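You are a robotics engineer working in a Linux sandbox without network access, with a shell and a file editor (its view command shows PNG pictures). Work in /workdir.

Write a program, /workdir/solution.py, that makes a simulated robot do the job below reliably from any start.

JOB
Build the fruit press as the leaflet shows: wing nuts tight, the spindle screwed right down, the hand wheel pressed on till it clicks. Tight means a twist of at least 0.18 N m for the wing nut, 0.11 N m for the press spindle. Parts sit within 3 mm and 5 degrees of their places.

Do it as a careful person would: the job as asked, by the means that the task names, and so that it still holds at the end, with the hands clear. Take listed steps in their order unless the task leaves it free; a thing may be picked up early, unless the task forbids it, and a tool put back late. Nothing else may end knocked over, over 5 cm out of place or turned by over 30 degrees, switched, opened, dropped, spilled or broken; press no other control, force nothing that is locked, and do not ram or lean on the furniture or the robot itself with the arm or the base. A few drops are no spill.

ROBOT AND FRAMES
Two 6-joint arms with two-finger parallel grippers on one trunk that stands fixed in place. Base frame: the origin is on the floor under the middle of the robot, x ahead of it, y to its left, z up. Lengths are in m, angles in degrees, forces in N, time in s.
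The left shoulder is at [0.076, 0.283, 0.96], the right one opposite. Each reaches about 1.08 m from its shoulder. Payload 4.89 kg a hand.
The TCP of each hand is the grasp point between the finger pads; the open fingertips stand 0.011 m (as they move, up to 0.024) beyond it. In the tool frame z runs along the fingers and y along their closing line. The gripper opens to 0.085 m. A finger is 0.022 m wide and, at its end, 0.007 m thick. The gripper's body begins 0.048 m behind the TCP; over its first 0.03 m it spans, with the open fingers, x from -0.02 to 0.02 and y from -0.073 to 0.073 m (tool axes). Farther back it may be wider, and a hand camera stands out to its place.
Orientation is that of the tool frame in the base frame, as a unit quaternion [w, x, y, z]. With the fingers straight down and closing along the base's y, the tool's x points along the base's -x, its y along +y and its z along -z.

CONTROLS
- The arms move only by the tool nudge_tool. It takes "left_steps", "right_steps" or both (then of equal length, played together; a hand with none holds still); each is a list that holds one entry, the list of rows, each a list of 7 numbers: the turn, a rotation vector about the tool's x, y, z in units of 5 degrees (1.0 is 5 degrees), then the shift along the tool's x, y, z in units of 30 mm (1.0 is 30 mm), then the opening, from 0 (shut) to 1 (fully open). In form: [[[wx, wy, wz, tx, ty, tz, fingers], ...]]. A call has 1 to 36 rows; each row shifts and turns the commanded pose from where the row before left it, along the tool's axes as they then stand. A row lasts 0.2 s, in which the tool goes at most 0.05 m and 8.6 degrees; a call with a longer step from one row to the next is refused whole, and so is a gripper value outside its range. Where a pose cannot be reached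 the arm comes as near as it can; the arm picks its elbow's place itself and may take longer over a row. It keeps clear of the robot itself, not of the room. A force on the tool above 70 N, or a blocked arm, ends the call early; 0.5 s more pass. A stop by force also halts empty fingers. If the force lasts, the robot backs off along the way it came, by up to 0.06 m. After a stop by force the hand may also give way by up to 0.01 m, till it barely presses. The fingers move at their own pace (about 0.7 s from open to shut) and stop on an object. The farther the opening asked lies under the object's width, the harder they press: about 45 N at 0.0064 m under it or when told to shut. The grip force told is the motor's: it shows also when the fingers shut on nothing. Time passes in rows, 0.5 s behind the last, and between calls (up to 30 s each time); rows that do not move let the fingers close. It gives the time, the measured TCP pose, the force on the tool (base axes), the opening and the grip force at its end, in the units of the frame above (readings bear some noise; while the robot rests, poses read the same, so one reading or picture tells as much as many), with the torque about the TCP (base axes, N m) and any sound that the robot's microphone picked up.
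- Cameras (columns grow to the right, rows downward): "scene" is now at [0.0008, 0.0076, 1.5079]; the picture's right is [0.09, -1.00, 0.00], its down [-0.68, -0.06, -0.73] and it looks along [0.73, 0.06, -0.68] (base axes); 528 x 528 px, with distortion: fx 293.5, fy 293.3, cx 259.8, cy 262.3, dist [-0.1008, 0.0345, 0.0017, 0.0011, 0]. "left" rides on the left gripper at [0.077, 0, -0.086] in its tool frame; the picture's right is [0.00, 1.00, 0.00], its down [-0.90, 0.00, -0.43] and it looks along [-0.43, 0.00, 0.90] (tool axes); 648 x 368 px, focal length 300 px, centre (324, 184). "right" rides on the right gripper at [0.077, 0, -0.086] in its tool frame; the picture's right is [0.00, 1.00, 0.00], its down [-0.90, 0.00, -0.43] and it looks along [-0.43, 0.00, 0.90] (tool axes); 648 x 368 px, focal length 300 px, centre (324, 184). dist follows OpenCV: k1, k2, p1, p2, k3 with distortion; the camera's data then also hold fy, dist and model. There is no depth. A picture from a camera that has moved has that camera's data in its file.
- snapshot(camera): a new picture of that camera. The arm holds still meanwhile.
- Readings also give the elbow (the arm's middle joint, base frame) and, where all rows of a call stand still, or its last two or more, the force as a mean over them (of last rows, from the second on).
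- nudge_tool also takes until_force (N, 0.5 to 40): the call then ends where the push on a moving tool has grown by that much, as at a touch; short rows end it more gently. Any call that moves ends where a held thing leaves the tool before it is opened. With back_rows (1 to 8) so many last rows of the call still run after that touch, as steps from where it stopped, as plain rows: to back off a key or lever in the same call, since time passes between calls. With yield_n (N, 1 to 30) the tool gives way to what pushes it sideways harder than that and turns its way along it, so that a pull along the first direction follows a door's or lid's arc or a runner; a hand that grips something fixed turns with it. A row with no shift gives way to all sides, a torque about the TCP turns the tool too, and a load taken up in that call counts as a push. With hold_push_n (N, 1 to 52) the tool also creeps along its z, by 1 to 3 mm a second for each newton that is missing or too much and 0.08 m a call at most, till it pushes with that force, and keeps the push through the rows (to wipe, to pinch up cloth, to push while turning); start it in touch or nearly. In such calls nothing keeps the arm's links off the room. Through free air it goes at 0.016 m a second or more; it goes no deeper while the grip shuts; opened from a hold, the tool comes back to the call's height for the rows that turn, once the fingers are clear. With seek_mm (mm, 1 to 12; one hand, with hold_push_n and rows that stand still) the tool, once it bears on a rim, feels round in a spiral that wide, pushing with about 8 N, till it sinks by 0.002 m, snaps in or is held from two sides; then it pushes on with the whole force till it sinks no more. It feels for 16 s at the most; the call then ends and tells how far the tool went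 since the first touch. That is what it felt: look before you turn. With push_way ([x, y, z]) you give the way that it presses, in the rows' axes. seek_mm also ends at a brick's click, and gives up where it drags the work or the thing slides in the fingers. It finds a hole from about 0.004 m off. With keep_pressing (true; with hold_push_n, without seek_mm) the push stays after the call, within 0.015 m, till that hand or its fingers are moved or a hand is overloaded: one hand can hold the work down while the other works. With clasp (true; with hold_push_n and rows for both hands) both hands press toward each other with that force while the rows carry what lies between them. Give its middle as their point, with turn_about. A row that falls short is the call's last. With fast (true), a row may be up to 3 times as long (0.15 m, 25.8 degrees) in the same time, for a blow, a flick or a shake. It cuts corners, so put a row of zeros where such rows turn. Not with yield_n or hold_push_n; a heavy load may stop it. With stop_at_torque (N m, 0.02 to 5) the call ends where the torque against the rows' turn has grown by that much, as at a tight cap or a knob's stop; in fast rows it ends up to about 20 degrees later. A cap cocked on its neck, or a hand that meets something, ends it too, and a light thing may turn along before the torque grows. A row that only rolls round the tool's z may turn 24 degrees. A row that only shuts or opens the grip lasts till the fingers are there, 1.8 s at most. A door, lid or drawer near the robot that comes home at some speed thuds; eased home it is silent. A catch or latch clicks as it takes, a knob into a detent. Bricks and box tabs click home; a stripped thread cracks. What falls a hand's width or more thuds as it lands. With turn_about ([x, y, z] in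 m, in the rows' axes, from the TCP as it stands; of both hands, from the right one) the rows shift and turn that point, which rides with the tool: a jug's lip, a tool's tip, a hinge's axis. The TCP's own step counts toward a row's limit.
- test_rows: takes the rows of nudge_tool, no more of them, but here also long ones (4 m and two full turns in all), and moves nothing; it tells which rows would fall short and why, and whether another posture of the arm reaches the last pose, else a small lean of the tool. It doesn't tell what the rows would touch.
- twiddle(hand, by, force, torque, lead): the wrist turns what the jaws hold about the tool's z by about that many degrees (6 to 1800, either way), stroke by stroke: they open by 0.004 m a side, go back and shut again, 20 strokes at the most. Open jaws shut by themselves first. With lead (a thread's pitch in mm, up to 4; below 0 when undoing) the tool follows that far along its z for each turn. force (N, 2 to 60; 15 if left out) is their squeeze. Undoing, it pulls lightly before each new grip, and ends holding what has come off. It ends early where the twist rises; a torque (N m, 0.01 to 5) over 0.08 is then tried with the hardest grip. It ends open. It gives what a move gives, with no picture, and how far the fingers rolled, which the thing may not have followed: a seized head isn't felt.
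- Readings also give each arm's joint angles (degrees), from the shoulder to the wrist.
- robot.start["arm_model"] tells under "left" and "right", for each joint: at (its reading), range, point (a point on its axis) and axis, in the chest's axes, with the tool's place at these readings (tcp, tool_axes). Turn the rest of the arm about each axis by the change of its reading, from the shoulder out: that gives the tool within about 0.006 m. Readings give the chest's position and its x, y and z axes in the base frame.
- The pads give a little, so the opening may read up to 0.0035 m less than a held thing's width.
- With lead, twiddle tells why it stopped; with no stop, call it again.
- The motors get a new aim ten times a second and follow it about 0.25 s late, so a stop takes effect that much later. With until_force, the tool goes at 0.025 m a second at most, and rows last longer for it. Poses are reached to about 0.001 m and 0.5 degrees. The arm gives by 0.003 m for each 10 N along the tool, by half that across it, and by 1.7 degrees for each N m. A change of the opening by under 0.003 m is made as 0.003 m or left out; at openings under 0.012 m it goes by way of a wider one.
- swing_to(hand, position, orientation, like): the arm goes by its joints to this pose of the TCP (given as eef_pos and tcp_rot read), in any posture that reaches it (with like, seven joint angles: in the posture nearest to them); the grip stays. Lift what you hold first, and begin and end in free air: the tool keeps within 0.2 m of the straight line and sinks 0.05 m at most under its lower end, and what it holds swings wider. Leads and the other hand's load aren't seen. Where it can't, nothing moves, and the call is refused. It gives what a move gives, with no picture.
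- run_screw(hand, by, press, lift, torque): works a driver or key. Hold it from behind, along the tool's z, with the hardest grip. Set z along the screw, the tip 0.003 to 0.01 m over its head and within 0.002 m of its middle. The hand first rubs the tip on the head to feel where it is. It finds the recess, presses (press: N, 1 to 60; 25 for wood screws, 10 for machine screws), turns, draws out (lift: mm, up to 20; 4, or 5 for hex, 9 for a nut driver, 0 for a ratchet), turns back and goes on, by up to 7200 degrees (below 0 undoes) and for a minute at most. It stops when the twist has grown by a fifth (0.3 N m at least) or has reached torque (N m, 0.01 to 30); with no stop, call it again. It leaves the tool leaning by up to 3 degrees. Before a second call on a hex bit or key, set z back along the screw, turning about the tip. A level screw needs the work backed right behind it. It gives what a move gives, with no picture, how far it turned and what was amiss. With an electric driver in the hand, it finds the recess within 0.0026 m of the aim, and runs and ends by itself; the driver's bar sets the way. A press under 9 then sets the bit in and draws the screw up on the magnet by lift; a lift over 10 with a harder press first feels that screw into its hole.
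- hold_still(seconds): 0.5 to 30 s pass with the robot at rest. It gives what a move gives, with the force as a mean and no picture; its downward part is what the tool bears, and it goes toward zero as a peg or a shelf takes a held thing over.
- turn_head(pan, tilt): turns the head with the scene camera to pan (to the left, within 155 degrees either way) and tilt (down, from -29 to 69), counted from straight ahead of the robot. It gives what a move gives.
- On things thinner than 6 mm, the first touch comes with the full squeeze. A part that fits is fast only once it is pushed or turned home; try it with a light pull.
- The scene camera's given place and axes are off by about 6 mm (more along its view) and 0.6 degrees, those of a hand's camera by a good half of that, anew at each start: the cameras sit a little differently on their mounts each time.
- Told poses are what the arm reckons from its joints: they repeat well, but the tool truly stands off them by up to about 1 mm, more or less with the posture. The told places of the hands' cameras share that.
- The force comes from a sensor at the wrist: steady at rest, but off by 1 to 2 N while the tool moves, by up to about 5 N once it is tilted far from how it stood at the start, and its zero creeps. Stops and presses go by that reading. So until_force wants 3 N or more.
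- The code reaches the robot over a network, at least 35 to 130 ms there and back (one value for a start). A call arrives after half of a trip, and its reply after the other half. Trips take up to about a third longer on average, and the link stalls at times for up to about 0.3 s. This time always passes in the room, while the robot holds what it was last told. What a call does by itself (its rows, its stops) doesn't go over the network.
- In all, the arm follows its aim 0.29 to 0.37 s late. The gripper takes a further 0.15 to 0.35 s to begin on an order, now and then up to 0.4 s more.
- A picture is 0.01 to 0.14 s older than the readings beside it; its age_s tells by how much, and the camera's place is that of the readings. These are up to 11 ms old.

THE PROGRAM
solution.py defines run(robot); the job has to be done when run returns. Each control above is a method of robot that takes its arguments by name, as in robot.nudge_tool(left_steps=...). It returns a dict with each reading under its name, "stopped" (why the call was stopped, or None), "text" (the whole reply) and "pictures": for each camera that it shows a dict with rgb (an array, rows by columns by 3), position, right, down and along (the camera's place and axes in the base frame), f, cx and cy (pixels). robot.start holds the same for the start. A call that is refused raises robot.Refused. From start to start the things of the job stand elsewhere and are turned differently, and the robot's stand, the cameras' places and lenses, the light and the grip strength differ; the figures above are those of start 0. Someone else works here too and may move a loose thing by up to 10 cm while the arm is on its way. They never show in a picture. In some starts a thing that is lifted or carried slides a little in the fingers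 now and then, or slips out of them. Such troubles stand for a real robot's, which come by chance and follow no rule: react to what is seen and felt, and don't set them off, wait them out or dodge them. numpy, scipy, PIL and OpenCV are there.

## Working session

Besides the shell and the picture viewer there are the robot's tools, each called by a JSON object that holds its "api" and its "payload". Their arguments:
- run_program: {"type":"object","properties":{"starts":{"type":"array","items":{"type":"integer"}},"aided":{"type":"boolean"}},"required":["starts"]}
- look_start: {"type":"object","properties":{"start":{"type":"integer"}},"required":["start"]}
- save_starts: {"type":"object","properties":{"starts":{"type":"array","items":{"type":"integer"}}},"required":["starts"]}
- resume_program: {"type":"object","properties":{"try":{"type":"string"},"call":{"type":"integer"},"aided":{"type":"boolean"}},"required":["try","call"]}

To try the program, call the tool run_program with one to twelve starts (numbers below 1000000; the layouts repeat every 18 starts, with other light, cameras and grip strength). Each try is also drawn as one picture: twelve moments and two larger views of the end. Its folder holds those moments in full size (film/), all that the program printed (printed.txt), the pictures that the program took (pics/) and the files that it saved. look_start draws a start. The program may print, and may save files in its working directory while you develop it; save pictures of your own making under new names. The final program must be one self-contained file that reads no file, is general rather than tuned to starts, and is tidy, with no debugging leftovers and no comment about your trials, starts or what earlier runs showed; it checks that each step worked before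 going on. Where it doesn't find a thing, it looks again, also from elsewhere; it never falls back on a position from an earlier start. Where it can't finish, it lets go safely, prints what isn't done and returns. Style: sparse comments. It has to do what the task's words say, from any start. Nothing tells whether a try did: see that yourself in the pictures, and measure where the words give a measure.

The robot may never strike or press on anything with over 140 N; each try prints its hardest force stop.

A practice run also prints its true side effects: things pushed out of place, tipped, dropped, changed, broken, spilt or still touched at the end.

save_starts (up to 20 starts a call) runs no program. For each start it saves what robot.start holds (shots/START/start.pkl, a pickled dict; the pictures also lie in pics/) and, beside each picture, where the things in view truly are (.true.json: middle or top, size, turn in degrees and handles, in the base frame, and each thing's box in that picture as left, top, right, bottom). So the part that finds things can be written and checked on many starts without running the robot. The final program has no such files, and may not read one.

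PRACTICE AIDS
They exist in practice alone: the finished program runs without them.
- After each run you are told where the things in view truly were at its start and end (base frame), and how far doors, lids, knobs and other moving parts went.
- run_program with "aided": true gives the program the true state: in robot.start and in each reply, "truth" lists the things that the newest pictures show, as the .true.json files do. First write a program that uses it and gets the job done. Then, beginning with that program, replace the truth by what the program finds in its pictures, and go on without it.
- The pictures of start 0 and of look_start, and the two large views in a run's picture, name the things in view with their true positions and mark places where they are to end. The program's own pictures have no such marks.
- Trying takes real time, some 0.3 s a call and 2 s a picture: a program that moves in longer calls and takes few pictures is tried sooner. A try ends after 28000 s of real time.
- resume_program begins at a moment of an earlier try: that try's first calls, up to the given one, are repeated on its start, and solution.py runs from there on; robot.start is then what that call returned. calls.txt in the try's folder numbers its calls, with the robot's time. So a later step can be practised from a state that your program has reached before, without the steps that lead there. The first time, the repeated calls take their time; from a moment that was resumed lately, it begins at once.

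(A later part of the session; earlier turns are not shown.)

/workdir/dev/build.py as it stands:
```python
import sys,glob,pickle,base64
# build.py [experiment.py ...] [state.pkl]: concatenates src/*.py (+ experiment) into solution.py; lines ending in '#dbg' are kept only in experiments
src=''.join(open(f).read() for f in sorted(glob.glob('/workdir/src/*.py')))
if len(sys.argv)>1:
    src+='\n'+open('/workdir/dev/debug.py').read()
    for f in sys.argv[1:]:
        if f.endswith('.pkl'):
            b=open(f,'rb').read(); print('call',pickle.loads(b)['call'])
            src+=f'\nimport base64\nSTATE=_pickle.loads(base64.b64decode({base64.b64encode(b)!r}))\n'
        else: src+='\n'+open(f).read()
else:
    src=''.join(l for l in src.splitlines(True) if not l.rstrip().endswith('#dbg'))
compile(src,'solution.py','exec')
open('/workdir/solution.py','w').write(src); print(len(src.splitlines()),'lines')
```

```bash
cd /workdir; cat src/65_handle.py
```

```text
# ---------------------------------------------------------------- taking and placing

HOVER, HIGH = 45 * MM, 110 * MM
APPROACH = np.linspace(0, HIGH, 7)[1:]


class BaseMoved(Mishap):
    pass


class Lost(Mishap):
    pass


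class Plan:
    """Who takes a thing how, and where to."""

    def __init__(self, cost, arm, thing, grip, source, target):
        self.cost, self.arm, self.thing, self.grip, self.source, self.target = cost, arm, thing, grip, source, target


class Handler(Cell):
    def __init__(self, robot):
        super().__init__(robot)
        self.failed = []

    def finger_room(self, arm, T, width, others, own):
        """The least room round the pads and, less a margin, round the rest of the arm."""
        _, pads, rest = hand_model(round(min(width, FULL) / MM))
        room = others.room(apply(T, pads), 6 * MM)
        if room > 0:
            room = min(room, (others + own).room(apply(T, rest), 9 * MM) - 3 * MM,
                       others.room(arm.posture(T)[2], 0.08) - ARM_RADIUS - 8 * MM)
        return room

    def best_pose(self, arm, part, grip, poses, others, rise, limit):
        """Among the part's poses, the cheapest at which the arm can hold it so and raise it; and the cost."""
        ranked = []
        for P in poses:
            T = P @ grip.T
            if T[2, 2] < -0.4 and arm.reaches(T):
                spare, roll, _ = arm.posture(shifted(T, rise * Z))
                if spare >= STRETCH and abs(roll) < MAX_ROLL - 6:
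                    failures = sum(gap(T, F) < 8 * MM and T[:3, 2] @ F[:3, 2] > 0.98 for F in self.failed)
                    ranked.append((0.4 * max(0, 1 - spare / 0.025) + 0.2 * (roll / 170) ** 2 + 0.6 * (1 + T[2, 2])
                                   + 0.8 * max(0, -T[2, 0]) + 0.6 * failures, P))
        best, width = (limit, None), grip.width + 9 * MM
        for cost, P in sorted(ranked, key=lambda entry: entry[0]):
            if cost < best[0]:
                T, own = P @ grip.T, part.shape.solids.moved(P)
                room = self.finger_room(arm, T, width, others, own)
                for Q, opening in [(T, grip.width)] + [(backed(T, by), width) for by in APPROACH if T[2, 2] > -0.998]:
                    if room > 0.8 * MM:
                        room = min(room, self.finger_room(arm, Q, opening, others, own))
                cost += 1.2 * (1 - room / (6 * MM)) ** 2
                if room > 0.8 * MM and cost < best[0]:
                    best = (cost, P)
        return best

    def plan(self, thing, targets, entry=0.0, grips=None, limit=12.0, at=None):
        """The best arm and grip to bring a thing to one of the target poses."""
        part, best = thing.part, None
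        others = self.clutter(thing) + slab(TABLE)
        sources = [(thing.T if at is None else at) @ S for S in part.alike]
        targets = [T @ S for T in targets for S in part.alike]
        for grip, arm in itertools.product(grips or part.grips, self.arms):
            cost = grip.cost + 0.3 * (arm is not self.busy)
            if cost < limit:
                first, source = self.best_pose(arm, part, grip, sources, others, 0.0, limit - cost)
                if source is not None:
                    second, target = self.best_pose(arm, part, grip, targets, others, entry + 8 * MM, limit - cost - first)
                    if target is not None:
                        limit = cost + first + second
                        best = Plan(limit, arm, thing, grip, source, target)
        return best

    def usable(self, thing, P, limit=12.0):
        """The grips by which an arm can take the thing at this pose."""
        part, others = thing.part, self.clutter(thing) + slab(TABLE)
        poses = [P @ S for S in part.alike]
        return (grip for grip in part.grips
                if any(self.best_pose(arm, part, grip, poses, others, 0.0, limit)[1] is not None for arm in self.arms))

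    def stands(self, thing, R):
        """Free places between the boards' outer edges, each as the poses in which the thing can rest there."""
        part, (x0, y0) = thing.part, self.base.T[:2, 3]
        others = self.clutter(thing)
        others = Solids(others.rows[others.hi[:, 2] > TABLE + 1.5 * BOARD])
        boards = [board.T for board in self.things if board.part in (RACK, TRAY)]
        front = min([T[0, 3] for T in boards] + [x0]) - 0.14
        grid = np.array(list(itertools.product(np.arange(front, x0 + 0.11, 0.015), y0 + np.arange(-0.36, 0.43, 0.015), [TABLE])))
        free = np.minimum(*(others.distance(grid + z * Z) for z in (0.02, 0.06)))
        away = np.linalg.norm(grid - thing.middle, axis=1) + 2 * np.maximum(grid[:, 0] - x0 + 0.03, 0)
        turns = range(0, 360, 30) if abs(R[2, 2]) < 0.9 else range(0, 360 // part.turns, 30) if part.turns else [0]
        for k in np.argsort(away - 6 * np.minimum(free, 0.07)):
            poses = []
            for a in turns if free[k] > 0.022 else ():
                spin = turn(Z, a) @ R
                P = pose(grid[k] - (spin @ part.middle) * [1, 1, 0] + Z * part.foot(spin), spin)
                skin = apply(P, part.skin)
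                edges = np.min([(np.abs(apply(inv(T), skin)[:, :2]) - [0.14, 0.135]).max(1) for T in boards] + [1 + 0 * skin[:, 0]], 0)
                lift = Z * BOARD * (edges.max() < 0)
                if (edges.min() > 8 * MM or edges.max() < -4 * MM) and skin[:, 0].min() > front \
                        and others.room(skin + lift, 0.012) >= 0.012:
                    poses.append(shifted(P, lift))
            if poses:
                yield poses

    def plan_staging(self, thing, R, onward):
        """A move that sets the thing down, turned by R, at a place from which there is an onward plan."""
        grips = [grip for grip in self.usable(thing, thing.T) if any(R[2] @ (S @ grip.T)[:3, 2] < -0.4 for S in thing.part.alike)]
        places = itertools.islice(self.stands(thing, R), 150 if grips else 0)
        moves = ([self.plan(thing, [P], grips=grips) for P in poses] for poses in places)
        plans = []
        for choice in itertools.islice(filter(any, moves), 60):
            for move in sorted(filter(None, choice), key=lambda move: move.cost):
                then = onward(move.target)
                if then:
                    move.cost += then.cost
                    plans.append(move)
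                    break
            if len(plans) == 8:
                break
        return min(plans, key=lambda plan: plan.cost, default=None)

    def plan_regrip(self, thing, targets, **demands):
        """A move that stands the thing up handily, or else lays it where it can be turned on from."""
        part = thing.part

        def turning(R):
            def onward(P):
                foot = np.r_[apply(P, part.middle)[:2], apply(P, part.skin)[:, 2].min() + part.foot(R)]
                return self.plan(thing, [pose(foot, turn(Z, a) @ R) for a in range(0, 180 if R[2, 2] > 0.9 else 360, 30)], limit=5, at=P)
            return onward

        move = self.plan_staging(thing, np.eye(3), lambda P: self.plan(thing, targets, limit=2.5, at=P, **demands))
        if move or not part.lies or thing.upright > 0.7:
            return move
        R = max(part.lies, key=lambda R: max(R[2] @ S[:3, :3].T @ thing.T[2, :3] for S in part.alike))
        level = part.lies[0] if part is NUT else R
        move = self.plan_staging(thing, level, turning(np.eye(3)))
        return move if move or R is level else self.plan_staging(thing, R, turning(level))

    def refit(self, thing, views):
        """Correct a thing's pose by close views; a small correction is preferred."""
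        part, clutter = thing.part, self.clutter(thing)
        found, loose = (fit(part.shape, thing.T, views, sigma, clutter, reaches, part.middle) for sigma, reaches in
                        (((0.5, 0.5, 0.2, 0.15, 0.15, 0.3), (4, 3, 2, 2)), ((3, 3, 0.5, 0.7, 0.7, 6), (9, 6, 4, 3, 2, 2))))
        log('  refit', part.name, f'{found.score:.2f} {loose.score:.2f} | {found.support:.2f} {loose.support:.2f}', diff(thing.T, found.T), diff(thing.T, loose.T))  #dbg
        if max(found.score, loose.score) < 0.45:
            fits = (fit(part.shape, T, views, (2, 2, 0.5, 0.7, 0.7, 5), clutter, (4, 3, 2, 2), part.middle) for T in scattered(thing, 20))
            loose = max([loose] + [f for f in fits if f.score > 0.55 or gap(f.T, thing.T) < 3 * MM], key=lambda f: f.support)
            log('  scattered', f'{loose.score:.2f} {loose.support:.2f}', diff(thing.T, loose.T))  #dbg
        found = loose if loose.support > found.support + 0.08 else found
        newest = fit(part.shape, found.T, views[-1:], (1, 1, 0.5, 0.5, 0.5, 1), clutter, (3, 2), part.middle)
        log('  newest', f'{newest.score:.2f} n{newest.count}', versus(part, found.T))  #dbg
        if found.score < 0.27 or newest.score < 0.27 and newest.count > 20:
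            raise Mishap(f'the {part.name} is not where it was')
        thing.T = found.T
        for rack in self.loose(RACK) if part is STAVE else ():
            x, y, _ = apply(inv(rack.T), thing.middle)
            askew = (heading(rack.T[:3, 0]) - heading(thing.T[:3, 0]) + 90) % 180 - 90
            if abs(y) < 0.135 and min(abs(x - slot) for slot in SLOTS) < 4 * MM and thing.upright > 0.99 and abs(askew) < 5:
                thing.T = pose(thing.T[:3, 3], turn(Z, askew) @ thing.T[:3, :3])

    def relax(self, arm, force, torque):
        """Give way to what has come to push the hand sideways or twist it since these readings."""
        for _ in range(3):
            push, spin = (arm.force - force) * [1, 1, 0], (arm.torque - torque)[2]
            if np.linalg.norm(push) < 2 and abs(spin) < 0.13:
                break
            log('  relax', push, spin)  #dbg
            arm.play([pose(arm.aim[:3, 3] + 0.2 * MM * push, turn(Z, 2.2 * spin) @ arm.aim[:3, :3])] * 3)

    def take(self, plan):
        arm, thing, grip, part = plan.arm, plan.thing, plan.grip, plan.thing.part
        thing.T = plan.source
        others, goal = self.clutter(thing) + slab(TABLE), thing.T @ grip.T
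        self.failed.append(goal)
        opening = grip.width + next((slack for slack in (0.024, 0.018, 0.013) if all(
            self.finger_room(arm, backed(goal, by), grip.width + slack, others, thing.solids) > 4 * MM for by in (0, *APPROACH))), 9 * MM)
        self.travel(arm, arm.within_reach(backed(goal, HIGH), 25), min(opening, FULL))
        views = []
        for distance, step in ((HOVER, 5 * MM), (0, 3 * MM)):
            views.append(arm.look())
            self.refit(thing, views)
            goal = thing.T @ grip.T
            path = arm.between(arm.aim, backed(goal, HOVER), step) + arm.between(backed(goal, HOVER), backed(goal, distance), step)
            if arm.play([arm.within_reach(T, 25) for T in path] + path[-1:] * arm.reaches(path[-1]), until_force=5):
                raise Mishap(f'the fingers met something on their way to the {part.name}')
        for _ in range(3):
            arm.go([goal])
            force, torque = arm.force, arm.torque
            stopped = arm.fingers(0)
            log('  shut', f'{arm.width * 1000:.1f}', arm.force - force, arm.torque - torque, diff(goal, arm.T))  #dbg
            if stopped or not -2.5 * MM < arm.width - grip.width < 2.5 * MM:
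                raise Mishap(f'the {part.name} was not gripped')
            self.relax(arm, force, torque)
            goal, span = arm.aim, arm.width
            hold = self.centred(inv(arm.T) @ thing.T, grip)
            aside = shifted(goal, self.way_out(arm, thing, arm.T @ hold))
            path = arm.between(goal, aside, 4 * MM) + arm.between(aside, shifted(aside, 0.036 * Z), 3 * MM)
            path = [arm.within_reach(T, 10) for T in path]
            stuck = arm.play(path + path[-1:] * 2, until_force=part.weight + 4)
            log('  lifted', f'{arm.width * 1000:.1f}', bool(stuck), arm.force - force, arm.torque - torque)  #dbg
            if arm.width < span - 2 * MM:
                if arm.width > 1.2 * MM:
                    arm.slide(goal, 2 * MM, until_force=3)
                raise Mishap(f'the {part.name} slipped')
            if not stuck and (force - arm.force)[2] < part.weight + 2.5:
                self.things.remove(thing)
                self.failed.pop()
                arm.held, arm.source, arm.grip, arm.hold, arm.span = thing, thing.T, grip, hold, span
                self.check_hold(arm, arm.look(), True)
                return
            arm.slide(goal, 2 * MM, until_force=part.weight + 12)
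            arm.fingers(opening)
        raise Mishap(f'the {part.name} did not come free')

    def way_out(self, arm, thing, P):
        """The shortest level shift that frees a gripped thing from what hangs over it."""
        others, skin = self.clutter(thing), apply(P, thing.part.skin)
        near = others.distances(skin).min(1)
        above, least = Solids(others.rows[near > 6 * MM]), min(near.min(), 0) - 1 * MM

        def rises(shift):
            return all(above.room(skin + shift + z * Z, 0.01) > 2 * MM for z in np.arange(0.008, 0.09, 0.008))

        for length, a in () if rises(0) else itertools.product(np.arange(0.01, 0.11, 0.01), range(0, 360, 15)):
            shift = turn(Z, a) @ X * length + 2 * MM * Z
            if rises(shift) and all(min(self.room(arm, shifted(arm.T, t * shift), others, 0.01),
                                        others.room(skin + t * shift, 0.01)) > least for t in np.linspace(0.2, 1, 5)):
                log('  way out', shift)  #dbg
                return shift
        return 0 * Z

    @staticmethod
    def centred(hold, grip):
        """The part's pose in the tool once the pads have squared it up."""
        point = apply(hold, grip.point)
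        R = align(hold[:3, :3] @ grip.T[:3, 1], Y) @ hold[:3, :3]
        return pose(point * [1, 0, 1] - R @ grip.point, R)

    def check_hold(self, arm, view, fresh=False):
        """Fit the held part's pose in the fingers, in which it may have slid or turned; tells whether that worked."""
        part, clutter = arm.held.part, self.clutter()
        T, across = view.tool @ arm.hold, view.tool[:3, 1]
        about, down = apply(T, arm.grip.point), unit(np.cross(across, np.cross(across, Z)))
        aside, askew = (1.3, 1.0) if fresh else (0.5, 0.4)

        def attempts(slides, turns, sigma, reaches):
            return [fit(part.shape, pose(about + down * mm * MM, turn(across, a)) @ shifted(T, -about), [view], sigma, clutter,
                        reaches, arm.grip.point, np.c_[np.cross(across, down), across, down]) for mm in slides for a in turns]

        def merit(f):
            return f.support * min(1, 1.3 * f.count / (still.count + 1))

        found = still = attempts([0], [0], (aside, 0.3, 0.6, 0.3, askew, 0.5), (7, 5, 3, 2))[0]
        slid = max(attempts((3, 6, 10, 14), [0], (0.5 * aside, 0.3, 3, 0.3, 0.7 * askew, 0.5), (8, 5, 3, 2, 2)), key=merit)
        if merit(slid) > still.support + 0.07 and gap(slid.T, still.T) > 2 * MM:
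            found = slid
        turned = found  #dbg
        if found.support < 0.72:
            fits = attempts((0, 4, 9), (-7, 7, -13, 13, -19, 19, -26, 26), (0.5, 0.3, 2.5, 0.3, 4, 0.5), (10, 7, 4, 3, 2, 2))
            turned = max([f for f in fits if twist(f.T, T) > 3] + [found], key=merit)
            found = turned if merit(turned) > found.support + 0.12 else found
        log('  hold', f'{found.score:.2f} | {still.support:.2f} {slid.support:.2f} {turned.support:.2f} n{found.count}', diff(arm.hold, inv(view.tool) @ found.T), versus(part, found.T))  #dbg
        if found.score >= 0.25:
            arm.hold = inv(view.tool) @ found.T
        if gap(arm.hold, inv(arm.grip.T)) > 4 * MM or twist(arm.hold, inv(arm.grip.T)) > 4:
            arm.grip = copy.copy(arm.grip)
            arm.grip.T = inv(arm.hold)
        return found.score >= 0.25

    def check_base(self, arm, views):
        """Follow the base, where the views show enough of it."""
        clutter = self.clutter(self.base)
        if arm.held:
            clutter += arm.held.part.shape.solids.moved(arm.T @ arm.hold)
        found, loose = (fit(BASE.shape, arm.base, views, (mm, mm, 0.1, 0.03, 0.03, degrees), clutter, reaches)
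                        for mm, degrees, reaches in ((1, 0.3, (5, 3, 2, 2)), (4, 2, (12, 8, 5, 3, 2, 2))))
        log('  base', f'{found.score:.2f} {loose.score:.2f} n{found.count}', diff(arm.base, found.T), diff(arm.base, loose.T))  #dbg
        if found.count < 60:
            return
        found = loose if loose.score > found.score + 0.1 else found
        if found.score < 0.3:
            raise BaseMoved('the base is not where it was')
        for other in self.arms:
            if other is arm or gap(other.base, found.T) > 3 * MM or twist(other.base, found.T) > 1:
                other.base = found.T
        self.move_base(found.T)

    def bring(self, arm, P):
        """Move the held part to a pose; tells whether the way was free."""
        if arm.play(arm.between(arm.aim, P @ inv(arm.hold), 3 * MM, 2), until_force=6):
            return False
        for _ in range(2):
            off = (P - arm.T @ arm.hold)[:3, 3] * [1, 1, 0]
            if np.abs(off).max() > 0.55 * MM:
                arm.go([shifted(arm.aim, off)])
        log('  bring', diff(arm.T @ arm.hold, P))  #dbg
        return gap(arm.T @ arm.hold, P) < 2.5 * MM and twist(arm.T @ arm.hold, P) < 3

    def line_up(self, arm, seat, entry):
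        """Hold the part just above where it starts to enter its seat, which is given in the base's frame.
        Gives up where the part has shifted much in the fingers."""
        grip = arm.grip
        self.travel(arm, arm.within_reach(shifted(arm.base @ seat, (entry + 0.025) * Z) @ inv(arm.hold), 12))
        for above in (7 * MM, 3 * MM):
            view = arm.look()
            if not self.check_hold(arm, view):
                raise Mishap(f'the {arm.held.part.name} does not sit well in the fingers')
            self.check_base(arm, [view])
            if arm.grip is not grip:
                return False
            if not self.bring(arm, shifted(arm.base @ seat, (entry + above) * Z)):
                raise Mishap(f'the {arm.held.part.name} could not be brought over its place')
        return True

    def sink(self, arm, by, force):
        """Go down to a floor that is expected so far below, till it pushes back."""
        goal = shifted(arm.aim, -(by + (4 + 0.8 * force) * MM) * Z)
        stopped = arm.slide(goal, (2 if by > 0.05 else 1) * MM, until_force=force)
        log('  sink', f'{by * 1000:.0f}', force, bool(stopped), arm.force, arm.torque, 'z', f'{((arm.T @ arm.hold)[2, 3] - TABLE) * 1000:.1f}')  #dbg

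    def release(self, arm):
        thing, arm.held = arm.held, None
        thing.T = arm.T @ arm.hold
        self.things.append(thing)
        arm.fingers(arm.grip.width + 9 * MM)
        self.back_off(arm)
        return thing

    def back_off(self, arm):
        arm.go([arm.within_reach(T, 10) for T in arm.between(arm.aim, backed(arm.aim, HOVER), 7 * MM)])

    def set_down(self, arm, P, grip):
        """Set the held thing down at a pose that was chosen for this grip."""
        if arm.grip is grip:
            self.travel(arm, arm.within_reach(shifted(P, 0.03 * Z) @ inv(arm.hold), 10))
            seen = self.check_hold(arm, arm.look())
        if arm.grip is not grip:
            return self.put_away(arm)
        if seen and self.bring(arm, shifted(P, 5 * MM * Z)):
            self.sink(arm, 5 * MM, 3)
            thing = self.release(arm)
            thing.T = P
            if thing.upright < 0.9:
                self.renew(thing)
        else:
            self.sink(arm, 0.06, 3)
            thing = self.release(arm)
            self.things.remove(thing)
            self.look_again(thing.part, P[:3, 3])

    def put_away(self, arm):
        """Set the held thing down at a free place."""
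        thing, part, others = arm.held, arm.held.part, self.clutter() + slab(TABLE)
        thing.T = arm.T @ arm.hold
        places = (poses for R in (np.eye(3), *part.lies, thing.T[:3, :3]) for poses in itertools.islice(self.stands(thing, R), 300))
        for poses in itertools.chain(places, [[arm.source]]):
            P = self.best_pose(arm, part, arm.grip, [P @ S for P in poses for S in part.alike], others, 0.0, 2.5)[1]
            if P is not None:
                return self.set_down(arm, P, arm.grip)
        raise Mishap(f'there is no free place for the {part.name}')

    def plan_drag(self, thing):
        """An arm, a pose with its shut fingers on top of a lying thing, and a shift to where the thing can be gripped."""
        others, skin, pads = self.clutter(thing), apply(thing.T, thing.part.skin), hand_model(0)[1]

        def free(arm, T):
            return arm.reaches(T) and self.finger_room(arm, T, 0, others, Solids()) > 3 * MM

        touches = []
        for lean, arm, way, roll in itertools.product((0, 12, 24, 36), self.arms, range(0, 360, 45), range(-150, 151, 30)):
            T = arm.rolled(thing.top, turn(turn(Z, way) @ X, lean) @ -Z, roll)
            tips = apply(T, pads)
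            T = shifted(T, thing.top - tips[tips[:, 2] < tips[:, 2].min() + MM].mean(0))
            if (lean or not way) and all(free(arm, Q) for Q in (T, shifted(T, 0.015 * Z), shifted(T, 0.03 * Z))):
                touches.append((arm, T))
        for limit, length, way in itertools.product((0.9, 12.0), np.arange(0.03, 0.2, 0.02), range(0, 360, 15)) if touches else ():
            shifts = np.linspace(0.1, 1, 10)[:, None] * (turn(Z, way) @ X * length)
            if all(others.room(skin + shift + 2 * MM * Z, MM) > 0 for shift in shifts) and all(
                    any(self.usable(thing, shifted(thing.T, k * shifts[-1]), limit)) for k in (0.8, 1)):
                for arm, T in touches:
                    if all(free(arm, shifted(T, shift)) for shift in shifts):
                        return arm, T, shifts[-1]
        return None

    def drag(self, thing, arm, T, shift):
        log('drag', arm.side, show(T), shift)  #dbg
        before = thing.top
        self.travel(arm, shifted(T, 0.03 * Z), 0)
        self.refit(thing, [arm.look()])
        arm.go(arm.between(arm.aim, shifted(T, thing.top - before + 5 * MM * Z), 4 * MM), until_force=5)
        self.sink(arm, 5 * MM, 3)
        arm.play([arm.aim] * 3 + arm.between(arm.aim, shifted(arm.aim, shift), 3 * MM), hold_push_n=6,
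                 push_way=(-arm.aim[2, :3]).tolist())
        self.back_off(arm)
        thing.T = shifted(thing.T, shift)
        self.renew(thing)

    def make_room(self, thing):
        """Drag a thing that can't be gripped where it lies, or take a neighbour away; tells whether that was possible."""
        move = self.plan_drag(thing) if thing.part in (STAVE, NUT) and abs(thing.T[2, 2]) < 0.3 else None
        if move:
            self.drag(thing, *move)
            return True
        skin = apply(thing.T, thing.part.skin)
        neighbours = {other: other.solids.room(skin, 0.1) for other in self.things if other.part.grips and not other.built}
        for other in sorted(neighbours, key=neighbours.get):
            if other is not thing and neighbours[other] < 0.1:
                plan = self.plan_staging(other, np.eye(3), lambda P: gap(P, thing.T) > 0.2 and self.plan(other, [P], limit=3.0, at=P))
                if plan:
                    log('clearing', other.part.name)  #dbg
                    self.take(plan)
                    self.set_down(plan.arm, plan.target, plan.grip)
                    return True
        return False

    def choose(self, part, targets, **demands):
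        """The next move with a thing of this kind, and whether it leads straight to a target."""
        things = sorted(self.loose(part), key=lambda thing: (thing.upright < 0.75, gap(thing.T, targets[0])))
        things = [thing for thing in things if gap(thing.T, targets[0]) < 0.04] or things
        plan = None
        for thing in things:
            if thing.upright > 0.75:
                plan = self.plan(thing, targets, limit=plan.cost - 0.1 if plan else 2.5, **demands) or plan
        if plan:
            return plan, True
        for thing in things:
            plan = self.plan_regrip(thing, targets, **demands)
            if plan:
                return plan, False
        for thing in things:
            plan = self.plan(thing, targets, **demands)
            if plan:
                return plan, True
        return None, False

    def fetch(self, part, targets, **demands):
        """Take a thing of this kind so that it can go to one of the targets, regripping it if need be."""
        for _ in range(7):
            if not self.loose(part):
                self.search(part)
            if not self.loose(part):
                raise Lost(f'no {part.name} was found')
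            plan, direct = self.choose(part, targets, **demands)
            if plan is None:
                if any(self.make_room(thing) for thing in self.loose(part)):
                    continue
                raise Mishap(f'no way to grip the {part.name} was found')
            log('plan', part.name, 'stage' * (not direct), plan.arm.side, f'{plan.cost:.2f} w{plan.grip.width * 1000:.0f}', show(plan.source @ plan.grip.T), '->', show(plan.target @ plan.grip.T))  #dbg
            self.take(plan)
            if direct:
                return plan.arm
            self.set_down(plan.arm, plan.target, plan.grip)
        raise Mishap(f'the {part.name} could not be taken')
```

```bash
cd /workdir; cat src/70_job.py; cat tmp/e_nut.py; cat tmp/mc.py; cat dev/debug.py
```

```text
# ---------------------------------------------------------------- the job

NUT_TORQUE, SPINDLE_TORQUE, SPINDLE_LEAD = 0.34, 0.2, 4.0
ATTEMPTS = 6


class Seat:
    """A part's place in the base's frame. Heights of its foot in mm: mouth, where it starts to enter;
    rest, where it is let go; home, where it ends."""

    def __init__(self, part, mouth, rest, home, forces, at=np.eye(4), finish=None, grips=None):
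        self.part, self.forces, self.finish, self.grips = part, forces, finish, grips
        self.mouth, self.rest, self.home = mouth * MM, rest * MM, home * MM
        self.at = at
        self.thing = None

    def poses(self, base, height):
        turns = range(0, 180, 15) if self.part is NUT else [0]
        return [base @ self.at @ pose(height * Z, turn(Z, a)) for a in turns]

    def nearest(self, base, T):
        """The pose in the seat, or on the way down its thread, that is most like T."""
        height = Thing(self.part, T).middle[2] - self.part.middle[2] - base[2, 3]
        poses = self.poses(base, np.clip(height, self.home, self.rest if self.finish else self.home))
        return min((P @ S for P in poses for S in self.part.alike), key=lambda P: twist(P, T))

    def holds(self, base, T):
        P = self.nearest(base, T)
        return np.linalg.norm(Thing(self.part, T).middle - Thing(self.part, P).middle) < 2.5 * MM and angle(T[:3, 2], P[:3, 2]) < 3.5


class Job(Handler):
    def __init__(self, robot):
        super().__init__(robot)
        self.troubles = (Mishap, robot.Refused)
        pockets = [pose(R=turn(Z, 36 * k)) @ pose(0.062 * X) for k in (0, 9, 1, 8, 2, 7, 3, 6, 4, 5)]
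        rods = [pose(y * Y) for y in (-0.108, 0.108)]
        by_the_body = [grip for grip in NUT.grips if grip.width == 18 * MM and grip.T[2, 2] < -0.9]
        self.seats = [Seat(STRAINER, 58.5, 38, 38, (6, 12)),
                      *(Seat(STAVE, 58.5, 38.5, 38.5, (8, 14), at) for at in pockets),
                      Seat(PLATE, 110, 74, 74, (4, 8)),
                      Seat(HOOP, 134, 126, 118.5, (5, 10)),
                      *(Seat(TUBE, 187, 51.5, 51.5, (8, 12), at) for at in rods),
                      Seat(CROSSBAR, 187, 157, 157, (8, 14)),
                      *(Seat(NUT, 187, 182.5, 175, (3, 5), at, self.run_nut, by_the_body) for at in rods),
                      Seat(SPINDLE, 185, 165, 149, (4, 7), finish=self.run_spindle),
                      Seat(WHEEL, 255, 244.5, 241, (4, 6), finish=self.press_wheel)]

    def height(self, arm):
        """How high the held part's foot is above the base's."""
        return (inv(arm.base) @ arm.T @ arm.hold)[2, 3]

    def push_in(self, arm, seat, slack):
        """Lower the held part, feeling for the opening where it lands on the rim; tells whether it went in."""
        for force in (*seat.forces, seat.forces[-1]):
            self.sink(arm, self.height(arm) - seat.rest, force)
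            if self.height(arm) > max(seat.mouth - 3 * MM, seat.rest + 2.5 * MM):
                arm.push_down(8, seek_mm=4)
            if self.height(arm) < seat.rest + 2.5 * MM:
                break
        return self.height(arm) < seat.rest + max(slack, 2.5 * MM)

    def lift_out(self, arm, by):
        path = [arm.within_reach(T, 10) for T in arm.between(arm.aim, shifted(arm.aim, by * Z), 3 * MM)]
        return not arm.play(path + path[-1:], until_force=arm.held.part.weight + 9)

    def insert(self, seat):
        part, entry, slack = seat.part, seat.mouth - seat.rest, 0
        arm = self.busy if self.busy and self.busy.held else \
            self.fetch(part, seat.poses(self.base.T, seat.rest), entry=entry, grips=seat.grips)
        for _ in range(4):
            targets = [P @ S for P in seat.poses(self.base.T, seat.rest) for S in part.alike]
            target = self.best_pose(arm, part, arm.grip, targets, self.clutter() + slab(TABLE), entry + 8 * MM, 12.0)[1]
            if target is None:
                raise Mishap(f'the {part.name} has to be gripped anew')
            if self.line_up(arm, inv(self.base.T) @ target, entry):
                if self.push_in(arm, seat, slack) or not self.lift_out(arm, seat.mouth + 0.012 - self.height(arm)):
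                    break
                slack = min(entry / 2, 0.01)
        else:
            raise Mishap(f'the {part.name} did not go in')
        if part is NUT:
            self.start_thread(arm)
        seat.thing = arm.held
        self.release(arm)

    def locate(self, seat, base, views):
        """Fit a part that should be in its seat, but may have stuck above it."""
        thing, part, clutter = seat.thing, seat.part, self.clutter(seat.thing)
        P = seat.nearest(base, thing.T)
        found = fit(part.shape, P, views, (1, 1, 1, 0.7, 0.7, 2), clutter, (4, 3, 2, 2), part.middle)
        starts = [thing.T] + [T for mm in (0, 4, 9, 15, 21) for T in seat.poses(base, seat.home + mm * MM)[::2]]
        others = [fit(part.shape, T, views, (2.5, 2.5, 3, 3, 3, 12 if part is NUT else 3), clutter, (7, 5, 3, 2, 2), part.middle)
                  for T in starts]
        other = max(others, key=lambda f: f.support)
        log('  locate', part.name, f'{found.score:.2f} {other.score:.2f} | {found.support:.2f} {other.support:.2f} n{found.count}', diff(P, found.T), diff(P, other.T) if other.support > found.support else '', versus(part, P))  #dbg
        return other if other.support > found.support + 0.07 else found

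    def inspect(self, seat):
        """Whether the seat's part is seen to sit there. If not, it counts as loose or lost."""
        thing, part, arm = seat.thing, seat.part, self.busy
        for closer in (False, True):
            views = self.views_round(arm, thing.top, (-130, -45, 45, 130), 0.17) if closer else [arm.look()]
            self.check_base(arm, views)
            found = self.locate(seat, arm.base, views)
            thing.built = found.score > 0.3 and seat.holds(arm.base, found.T)
            if thing.built:
                thing.T = seat.nearest(arm.base, found.T)
                return True
        log('NOT SEATED', part.name)  #dbg
        thing.T, seat.thing = found.T, None
        if found.score < LIKELY:
            self.things.remove(thing)
            self.look_again(part, thing.middle)
        return False

    def at_home(self, seat):
        return self.inspect(seat) and seat.thing.T[2, 3] - self.base.T[2, 3] < seat.home + 2.5 * MM

    def upright(self, arm, tip, width, wound=0):
        """The most upright pose with the fingertips' middle at a point of the base's frame."""
        tip = apply(arm.base, tip)
        for lean in range(30):
            z = turn(np.cross(arm.outward(tip), Z), lean) @ -Z
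            T = arm.rolled(tip - z * fingertip(width), z, -wound * arm.mirror[1])
            if arm.posture(T)[0] > STRETCH:
                break
        return T

    def come_over(self, tip, opening):
        """Bring the hand that stands most upright there over a point of the base's frame."""
        arm = min(self.arms, key=lambda arm: self.upright(arm, tip, opening)[2, 2] + 0.001 * (arm is not self.busy))
        self.travel(arm, arm.within_reach(backed(self.upright(arm, tip, opening), HOVER), 12), opening)
        return arm

    def start_thread(self, arm):
        """Give the held nut its first turn under a light push."""
        foot = (arm.T @ arm.hold)[:3, 3]
        turned = [pose(foot - 1.5 * MM * Z, turn(Z, -a)) @ shifted(arm.aim, -foot) for a in range(0, 61, 5)]
        arm.play(list(itertools.takewhile(arm.reaches, turned)), stop_at_torque=0.2)
        log('  started', arm.force, arm.torque, self.height(arm))  #dbg

    def sight(self, arm, seat):
        """Follow the seat's part on its way down the thread; tells whether it was seen."""
        thing, view = seat.thing, arm.look()
        self.check_base(arm, [view])
        foot = np.r_[(arm.base @ seat.at)[:2, 3], thing.T[2, 3]]
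        starts = [pose(foot, turn(Z, heading(thing.T[:3, 0]) + a)) for a in range(0, 180, 15)] if thing.part is NUT else \
            [pose([*foot[:2], z]) for z in (foot[2], *TABLE + np.linspace(seat.home, seat.rest, 5))]
        fits = [fit(thing.part.shape, T, [view], (0.7, 0.7, 2, 0.1, 0.1, 8), self.clutter(thing)) for T in starts]
        found = max(fits, key=lambda f: f.score + 0.05 * (f is fits[0]))
        log('  sight', show(found.T), f'{found.score:.2f}', fits.index(found), diff(pose(foot), pose(found.T[:3, 3])))  #dbg
        if found.score > 0.3:
            thing.T = found.T
        return found.score > 0.3

    def run_nut(self, seat):
        """Drive the nut by its wings with half open fingers till it is tight."""
        fork, clear, slack, end = 24 * MM, 56 * MM, 39, 115
        nut, tip = seat.thing, seat.at[:3, 3] + (seat.home + 9 * MM) * Z
        arm = self.come_over(tip, clear)
        seen = [self.sight(arm, seat)]
        while len(seen) < 25 and (len(seen) < 3 or any(seen[-3:])):
            T = self.upright(arm, tip, fork)
            start = (heading(T[:3, 0]) - heading(nut.T[:3, 0]) + 160) % 180 - 160
            arm.roll(start - arm.wound(arm.aim), 22)
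            arm.go([arm.within_reach(P, 12) for P in arm.between(arm.aim, T @ pose(R=turn(Z, start)), 5 * MM)])
            arm.fingers(fork)
            idle = arm.torque[2]
            stopped = arm.roll(end - start, 12, stop_at_torque=0.1)
            while (stopped or arm.torque[2] - idle > 0.1) and arm.torque[2] - idle < NUT_TORQUE and arm.wound(arm.aim) < end + 40:
                arm.roll(4, 2)
            tight = arm.torque[2] - idle >= NUT_TORQUE
            log('  stroke', f'{start:.0f} {arm.wound(arm.aim):.0f} {arm.torque[2] - idle:.2f}', bool(stopped), arm.force)  #dbg
            nut.T = pose(nut.T[:3, 3], turn(Z, heading(arm.aim[:3, 0]) + slack))
            arm.fingers(clear)
            seen.append(self.sight(arm, seat))
            if tight:
                self.back_off(arm)
                return self.at_home(seat)
        raise Mishap('the wing nut does not get tight')

    def run_spindle(self, seat):
        collar, width = 76 * MM, 29.5 * MM
        arm = self.come_over((seat.rest + collar) * Z, 45 * MM)
        for _ in range(4):
            self.sight(arm, seat)
            goal = self.upright(arm, (seat.thing.T[2, 3] - arm.base[2, 3] + collar) * Z, width)
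            arm.go([arm.within_reach(T, 12) for T in arm.between(arm.aim, goal, 4 * MM)])
            stopped = arm.twiddle(by=1800, force=15, torque=SPINDLE_TORQUE, lead=SPINDLE_LEAD)
            log('  twiddle', [l[:200] for l in arm.reply['text'].splitlines() if not l.startswith(('left', 'right', 'chest', 'head', 'time'))], arm.force, diff(goal, arm.T))  #dbg
            seat.thing.T[2, 3] = max(seat.thing.T[2, 3] + arm.T[2, 3] - goal[2, 3], TABLE + seat.home)
            if 'torque' in stopped:
                self.back_off(arm)
                return self.at_home(seat)
        raise Mishap('the spindle does not get tight')

    def press_wheel(self, seat):
        """Press on the wheel's cap with shut fingers till it clicks."""
        cap = (seat.rest + 29.3 * MM) * Z
        arm = self.come_over(cap, 0)
        self.check_base(arm, [arm.look()])
        arm.go([arm.within_reach(T, 12) for T in arm.between(arm.aim, self.upright(arm, cap + 6 * MM * Z, 0), 5 * MM)])
        self.sink(arm, 6 * MM, 4)
        for force in (30, 52):
            if not self.clicked():
                arm.push_down(force)
        self.back_off(arm)
        arm.fingers(FULL)
        seat.thing.T[2, 3] = arm.base[2, 3] + (seat.home if self.clicked() else seat.rest)
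        return self.at_home(seat) and self.clicked()

    def clicked(self):
        return any(word in arm.heard for arm in self.arms for word in ('snap', 'click'))

    def recover(self, trouble, seat):
        """Free the hand, and learn anew where things are."""
        log('TROUBLE', repr(trouble))  #dbg
        arm = self.busy or self.left
        thing, place = arm.held, arm.T[:3, 3]
        over = thing and thing.part is seat.part and np.linalg.norm((arm.T @ arm.hold - arm.base @ seat.at)[:2, 3]) < 0.03
        if thing and not arm.emptied and not (isinstance(trouble, Slipped) and over and self.height(arm) < seat.mouth + 2 * MM):
            self.lift_out(arm, 0.03)
            return self.relocate_base() if isinstance(trouble, BaseMoved) else self.put_away(arm)
        arm.held = None
        arm.fingers(arm.opening or (arm.grip.width if thing else arm.width) + 9 * MM)
        if over:
            seat.thing, thing.T = thing, arm.T @ arm.hold
            self.things.append(thing)
        self.back_off(arm)
        if isinstance(trouble, BaseMoved):
            self.relocate_base()
        if seat.thing:
            seat.thing.built = False
        else:
            self.look_again((thing or seat).part, place)

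    def complete(self, seat):
        seat.thing = seat.thing or next((t for t in self.loose(seat.part) if seat.holds(self.base.T, t.T)), None)
        if seat.thing is None:
            self.left.heard = self.right.heard = ''
            self.insert(seat)
        return (seat.thing.built or self.inspect(seat)) and (seat.finish is None or seat.finish(seat))

    def persist(self, step, seat=None):
        trouble = None
        for _ in range(ATTEMPTS):
            try:
                if trouble and seat:
                    self.recover(trouble, seat)
                trouble = None
                if step():
                    return
            except self.troubles as error:
                if isinstance(error, Lost):
                    raise
                trouble = error
        raise trouble or Mishap(f'the {seat.part.name} does not stay in its place')

    def build(self):
        self.persist(lambda: self.survey() or True)
        checkpoint(self, 'survey')  #dbg
        while self.seats:
            seat = self.seats[0]
            self.persist(lambda: self.complete(seat), seat)
            self.seats.pop(0)
            checkpoint(self, 20 - len(self.seats))  #dbg

    def leave(self):
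        """Let go of what is held and take the hands away."""
        arm = self.busy
        if arm is None:
            return
        if arm.held and not arm.emptied:
            self.put_away(arm)
        arm.held = None
        arm.fingers(max(arm.opening, arm.width + 9 * MM))
        self.park(arm)


def run(robot):
    job = Job(robot)
    for stage in (job.build, job.leave):
        try:
            stage()
        except job.troubles as trouble:
            print(f'Stopped: {trouble}.')
    if job.seats:
        print('Not done:', ', '.join(seat.part.name for seat in job.seats))
    else:
        print('The press is built.')
_run=run
@guarded
def run(robot):
    job=restore(Job,robot,STATE); Job.survey=lambda s:None; globals()['Job']=lambda robot:job
    job.things=[t for t in job.things if t.part is not NUT or t.built]
    job.survey_side(job.right)
    job.seats=job.seats[:len(job.seats)-2]
    _run(robot)
exec(open('/workdir/dev/env.py').read())
# random lying staves in recorded layouts
seed=int(sys.argv[1]); N=int(sys.argv[2]); rng=np.random.default_rng(seed); out=[]
for it in range(N):
    s=int(rng.choice([0,1,2,3,4,5,7,8]))
    c=offline(f'/workdir/runs/023_start{s}/state_survey.pkl',s); c.busy=c.left
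    c.things=[t for t in c.things if t.part not in (STAVE,STRAINER)]
    c.left.width=c.right.width=FULL
    for k,seat in enumerate(c.seats[:10]):
        t=Thing(seat.part,seat.poses(c.base.T,seat.home)[0]); t.built=True; c.things.append(t)
    seat=c.seats[10]; tg=seat.poses(c.base.T,seat.rest)
    while True:
        R=turn(Z,rng.uniform(0,360))@STAVE.lies[int(rng.random()<.75)]
        p=np.array([rng.uniform(.6,1.04),c.base.T[1,3]+rng.uniform(0,.52),TABLE])
        P=pose(p-(R@STAVE.middle)*[1,1,0]+Z*STAVE.foot(R),R); sk=apply(P,STAVE.skin); ok=False
        for h in (0,.0102):
            if c.clutter().room(sk+(h+.0005)*Z,.01)>0 and c.clutter().distance((p+h*Z)[None])[0]<.001+(h==0): ok=True; break
        if ok and c.clutter().room(sk+(h+.006)*Z,.01)>.003: break
    st=Thing(STAVE,shifted(P,h*Z)); c.things.append(st); t0=time.time(); steps=[]
    def drag(thing,arm,T,shift): steps.append(f'drag {arm.side[0]} t{angle(T[:3,2],-Z):.0f} {(shift*1000).round()[:2]}'); thing.T=shifted(thing.T,shift)
    def take(plan): steps.append('clear '+plan.thing.part.name); plan.thing.T=plan.target
    c.drag=drag; c.take=take; c.set_down=lambda *a:None
    for k in range(7):
        m,direct=c.choose(STAVE,tg,entry=.02,grips=None)
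        if m is None:
            if c.make_room(st): continue
            steps.append('NONE'); break
        steps.append(f"{'D' if direct else 's'}{m.cost:.1f} t{angle((m.source@m.grip.T)[:3,2],-Z):.0f}")
        if direct: break
        st.T=m.target
    if len(steps)!=2: print(s,(p*1000).round(),'flat' if abs(R[2,0])>.9 else 'edge',f'h{h*1000:.0f} dir{heading(R[:,2])%180:.0f}',steps,f'{time.time()-t0:.0f}s',flush=True)
    if 'NONE' in steps: pickle.dump((s,[(t.part.name,t.T,t.built) for t in c.things]),open(f'/workdir/tmp/none_{seed}_{it}.pkl','wb'))
import time as _time, pickle as _pickle, traceback as _tb
np.set_printoptions(precision=2, suppress=True, linewidth=170)
_now=[0,0]
_LIMIT=[3300,7]
def log(*a):
    if a[0]=='TROUBLE': _LIMIT[1]-=1
    with open('log.txt','a') as f: print(f'{_now[0]:.0f} #{_now[1]}',*a,file=f)
def show(T): return f'[{T[0,3]*1000:.1f} {T[1,3]*1000:.1f} {T[2,3]*1000:.1f}] y{heading(T[:3,0]):.1f} t{min(angle(T[:3,2],Z),angle(T[:3,2],-Z)):.1f}'
def diff(A,B): return f'{((B[:3,3]-A[:3,3])*1000).round(2)} {np.degrees(rotvec(B[:3,:3]@A[:3,:3].T)).round(2)}'
class Counted:
    def __init__(s,r): s._r=r; s.start=r.start; s.Refused=r.Refused
    def __getattr__(s,k):
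        f=getattr(s._r,k)
        def g(**kw):
            if _now[0]>_LIMIT[0] or _LIMIT[1]<0: raise RuntimeError('test limit')
            _now[1]+=1; r=f(**kw); _now[0]=r.get('time',_now[0]); _truth[0]=r.get('truth',_truth[0]); return r
        return g
_PARTS={p.name:p for p in list(COUNTS)+[BASE]}
def checkpoint(cell,tag):
    d=dict(call=_now[1],left=len(cell.seats),busy=cell.busy and cell.busy.side,things=[(t.part.name,t.T,t.built,t.score) for t in cell.things],
           arms=[dict(fix=a.camera.fix,mount=a.mount,aim=a.aim,opening=a.opening,base=a.base,hold=a.hold,held=a.held and a.held.part.name,
                      grip=a.held and a.held.part.grips.index(a.grip)) for a in cell.arms])
    _pickle.dump(d,open(f'state_{tag}.pkl','wb')); log('checkpoint',tag,'-'*20)
    if tag!='survey' and tag>=12 and _truth[0]:
        T={t['name']:t for t in _truth[0]}; b=T.get('press base')
        if b:
            R=turn(Z,b['yaw']+90); o=np.r_[b['centre'][:2],.74]+R@[.0125,0,0]
            log('  TRUE base',((o-cell.base.T[:3,3])*1000).round(1),*[f"| {n} {((np.array(T[n]['centre'])-o)*1000).round(1)} t{T[n]['tilt']}" for n in ('pulp strainer','pressing plate','top hoop','crossbar') if n in T and np.linalg.norm((np.array(T[n]['centre'])-o)[:2])<.03])
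def restore(cls,robot,d):
    pic=dict(position=np.zeros(3),right=X,down=Y,along=Z)
    robot.start=dict(robot.start,pictures=dict(left=pic,right=pic))
    cell=cls(robot); cell.unseen=0.12; cell.surveyed=True; _now[1]=d['call']
    cell.seats=cell.seats[len(cell.seats)-d['left']:]
    for n,T,b,s in d['things']:
        t=Thing(_PARTS[n],T,s); t.built=b; cell.things.append(t)
        if n=='base': cell.base=t
    for a,e in zip(cell.arms,d['arms']):
        a.camera.fix=e['fix']; a.mount=e['mount']; a.aim=e['aim']; a.opening=e['opening']; a.base=e['base']; a.hold=e["hold"]; a.span=a.width
        if e['held']: a.held=Thing(_PARTS[e['held']],a.T@a.hold); a.grip=a.held.part.grips[e['grip']]
        if a.side==d['busy']: cell.busy=a
    return cell
def guarded(f):
    def run(robot):
        t=_time.process_time()
        try: f(Counted(robot))
        except Exception as e:
            log(_tb.format_exc()); print('EXC',repr(e)[:200])
        log('cpu',_time.process_time()-t)
    return run
_NAMES={'stave':'oak stave','hoop':'top hoop','strainer':'pulp strainer','plate':'pressing plate','spindle':'press spindle'}
_truth=[None]
def versus(part,T):
    m=apply(T,part.middle); c=[t for t in _truth[0] or [] if t['name']==_NAMES.get(part.name,part.name)]
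    if not c: return 'no truth'
    t=min(c,key=lambda t:np.linalg.norm(m-t['centre']))
    return f"true-est {((t['centre']-m)*1000).round(1)} tilt {t['tilt']} vs {angle(T[:3,2],Z):.1f}"
_look=Arm.look; _cell=[None]
def _l(self):
    v=_look(self); c=_cell[0]
    with open('views.pkl','ab') as f:
        _pickle.dump(dict(call=_now[1],side=self.side,told=v.told,tool=v.tool,width=self.width,fix=self.camera.fix,hold=self.hold,held=self.held and self.held.part.name,
                          things=[(t.part.name,t.T,t.built) for t in c.things]),f)
    return v
Arm.look=_l
_init=Cell.__init__
def _i(self,robot): _init(self,robot); _cell[0]=self
Cell.__init__=_i
```

```bash
cd /workdir; (timeout 2400 python tmp/mc.py 1 15 > tmp/mc1.txt 2>&1 &) ; python dev/build.py tmp/e_nut.py runs/026_start9/state_17.pkl
```

```text
call 639
2114 lines
```

{"api": "resume_program", "payload": {"try": "026_start9", "call": 639, "aided": true}}

```text
start 9: the program ran to its end; ended at 3309 s after 696 calls; force stops 0; side effects: none; picture: runs/028_start9/film.png
truly, at the start (base frame, m): press base middle [0.829, 0.114, 0.834], turned -92.0 degrees; oak stave middle [0.745, 0.531, 0.797], turned -90.0 degrees; oak stave middle [0.745, 0.478, 0.797], turned -90.0 degrees; oak stave middle [0.675, 0.552, 0.787], turned 41.0 degrees; oak stave middle [0.674, 0.073, 0.787], turned -28.0 degrees; oak stave middle [0.682, 0.342, 0.787], turned -85.0 degrees; oak stave middle [0.764, 0.576, 0.787], turned 167.0 degrees; oak stave middle [0.71, 0.597, 0.787], turned 164.0 degrees; oak stave middle [0.81, 0.425, 0.797], turned -90.0 degrees; oak stave middle [0.863, 0.276, 0.787], turned 149.0 degrees; oak stave middle [0.712, 0.347, 0.797], turned 85.0 degrees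; pulp strainer middle [0.681, -0.135, 0.785], turned -175.0 degrees; top hoop middle [0.908, 0.47, 0.76], turned -90.0 degrees; pressing plate middle [0.731, -0.274, 0.787], turned -90.0 degrees; crossbar middle [0.917, -0.2, 0.776], turned -90.0 degrees; spacer tube middle [0.875, 0.335, 0.802], turned -90.0 degrees
truly, at the end (base frame, m): press base middle [0.829, 0.114, 0.834], turned -92.0 degrees; oak stave middle [0.82, 0.055, 0.825], turned -20.0 degrees; oak stave middle [0.793, 0.152, 0.825], turned 52.0 degrees; oak stave middle [0.779, 0.116, 0.825], turned -92.0 degrees; oak stave middle [0.79, 0.079, 0.825], turned -56.0 degrees; pulp strainer middle [0.841, 0.114, 0.813], turned -161.0 degrees; top hoop middle [0.841, 0.113, 0.869], turned -125.0 degrees; pressing plate middle [0.842, 0.113, 0.851], turned -138.0 degrees; crossbar middle [0.842, 0.114, 0.911], turned -92.0 degrees; spacer tube middle [0.837, 0.005, 0.844], turned 43.0 degrees; spacer tube middle [0.845, 0.222, 0.844], turned -93.0 degrees; wing nut middle [0.7, -0.245, 0.759], turned -153.0 degrees; wing nut middle [0.837, 0.005, 0.925], turned -114.0 degrees; press spindle middle [0.842, -0.18, 0.803], turned -90.0 degrees; hand wheel middle [0.841, -0.275, 0.764], turned -90.0 degrees; press parts board middle [0.807, -0.199, 0.762], turned -90.0 degrees
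EXC RuntimeError('test limit')
```

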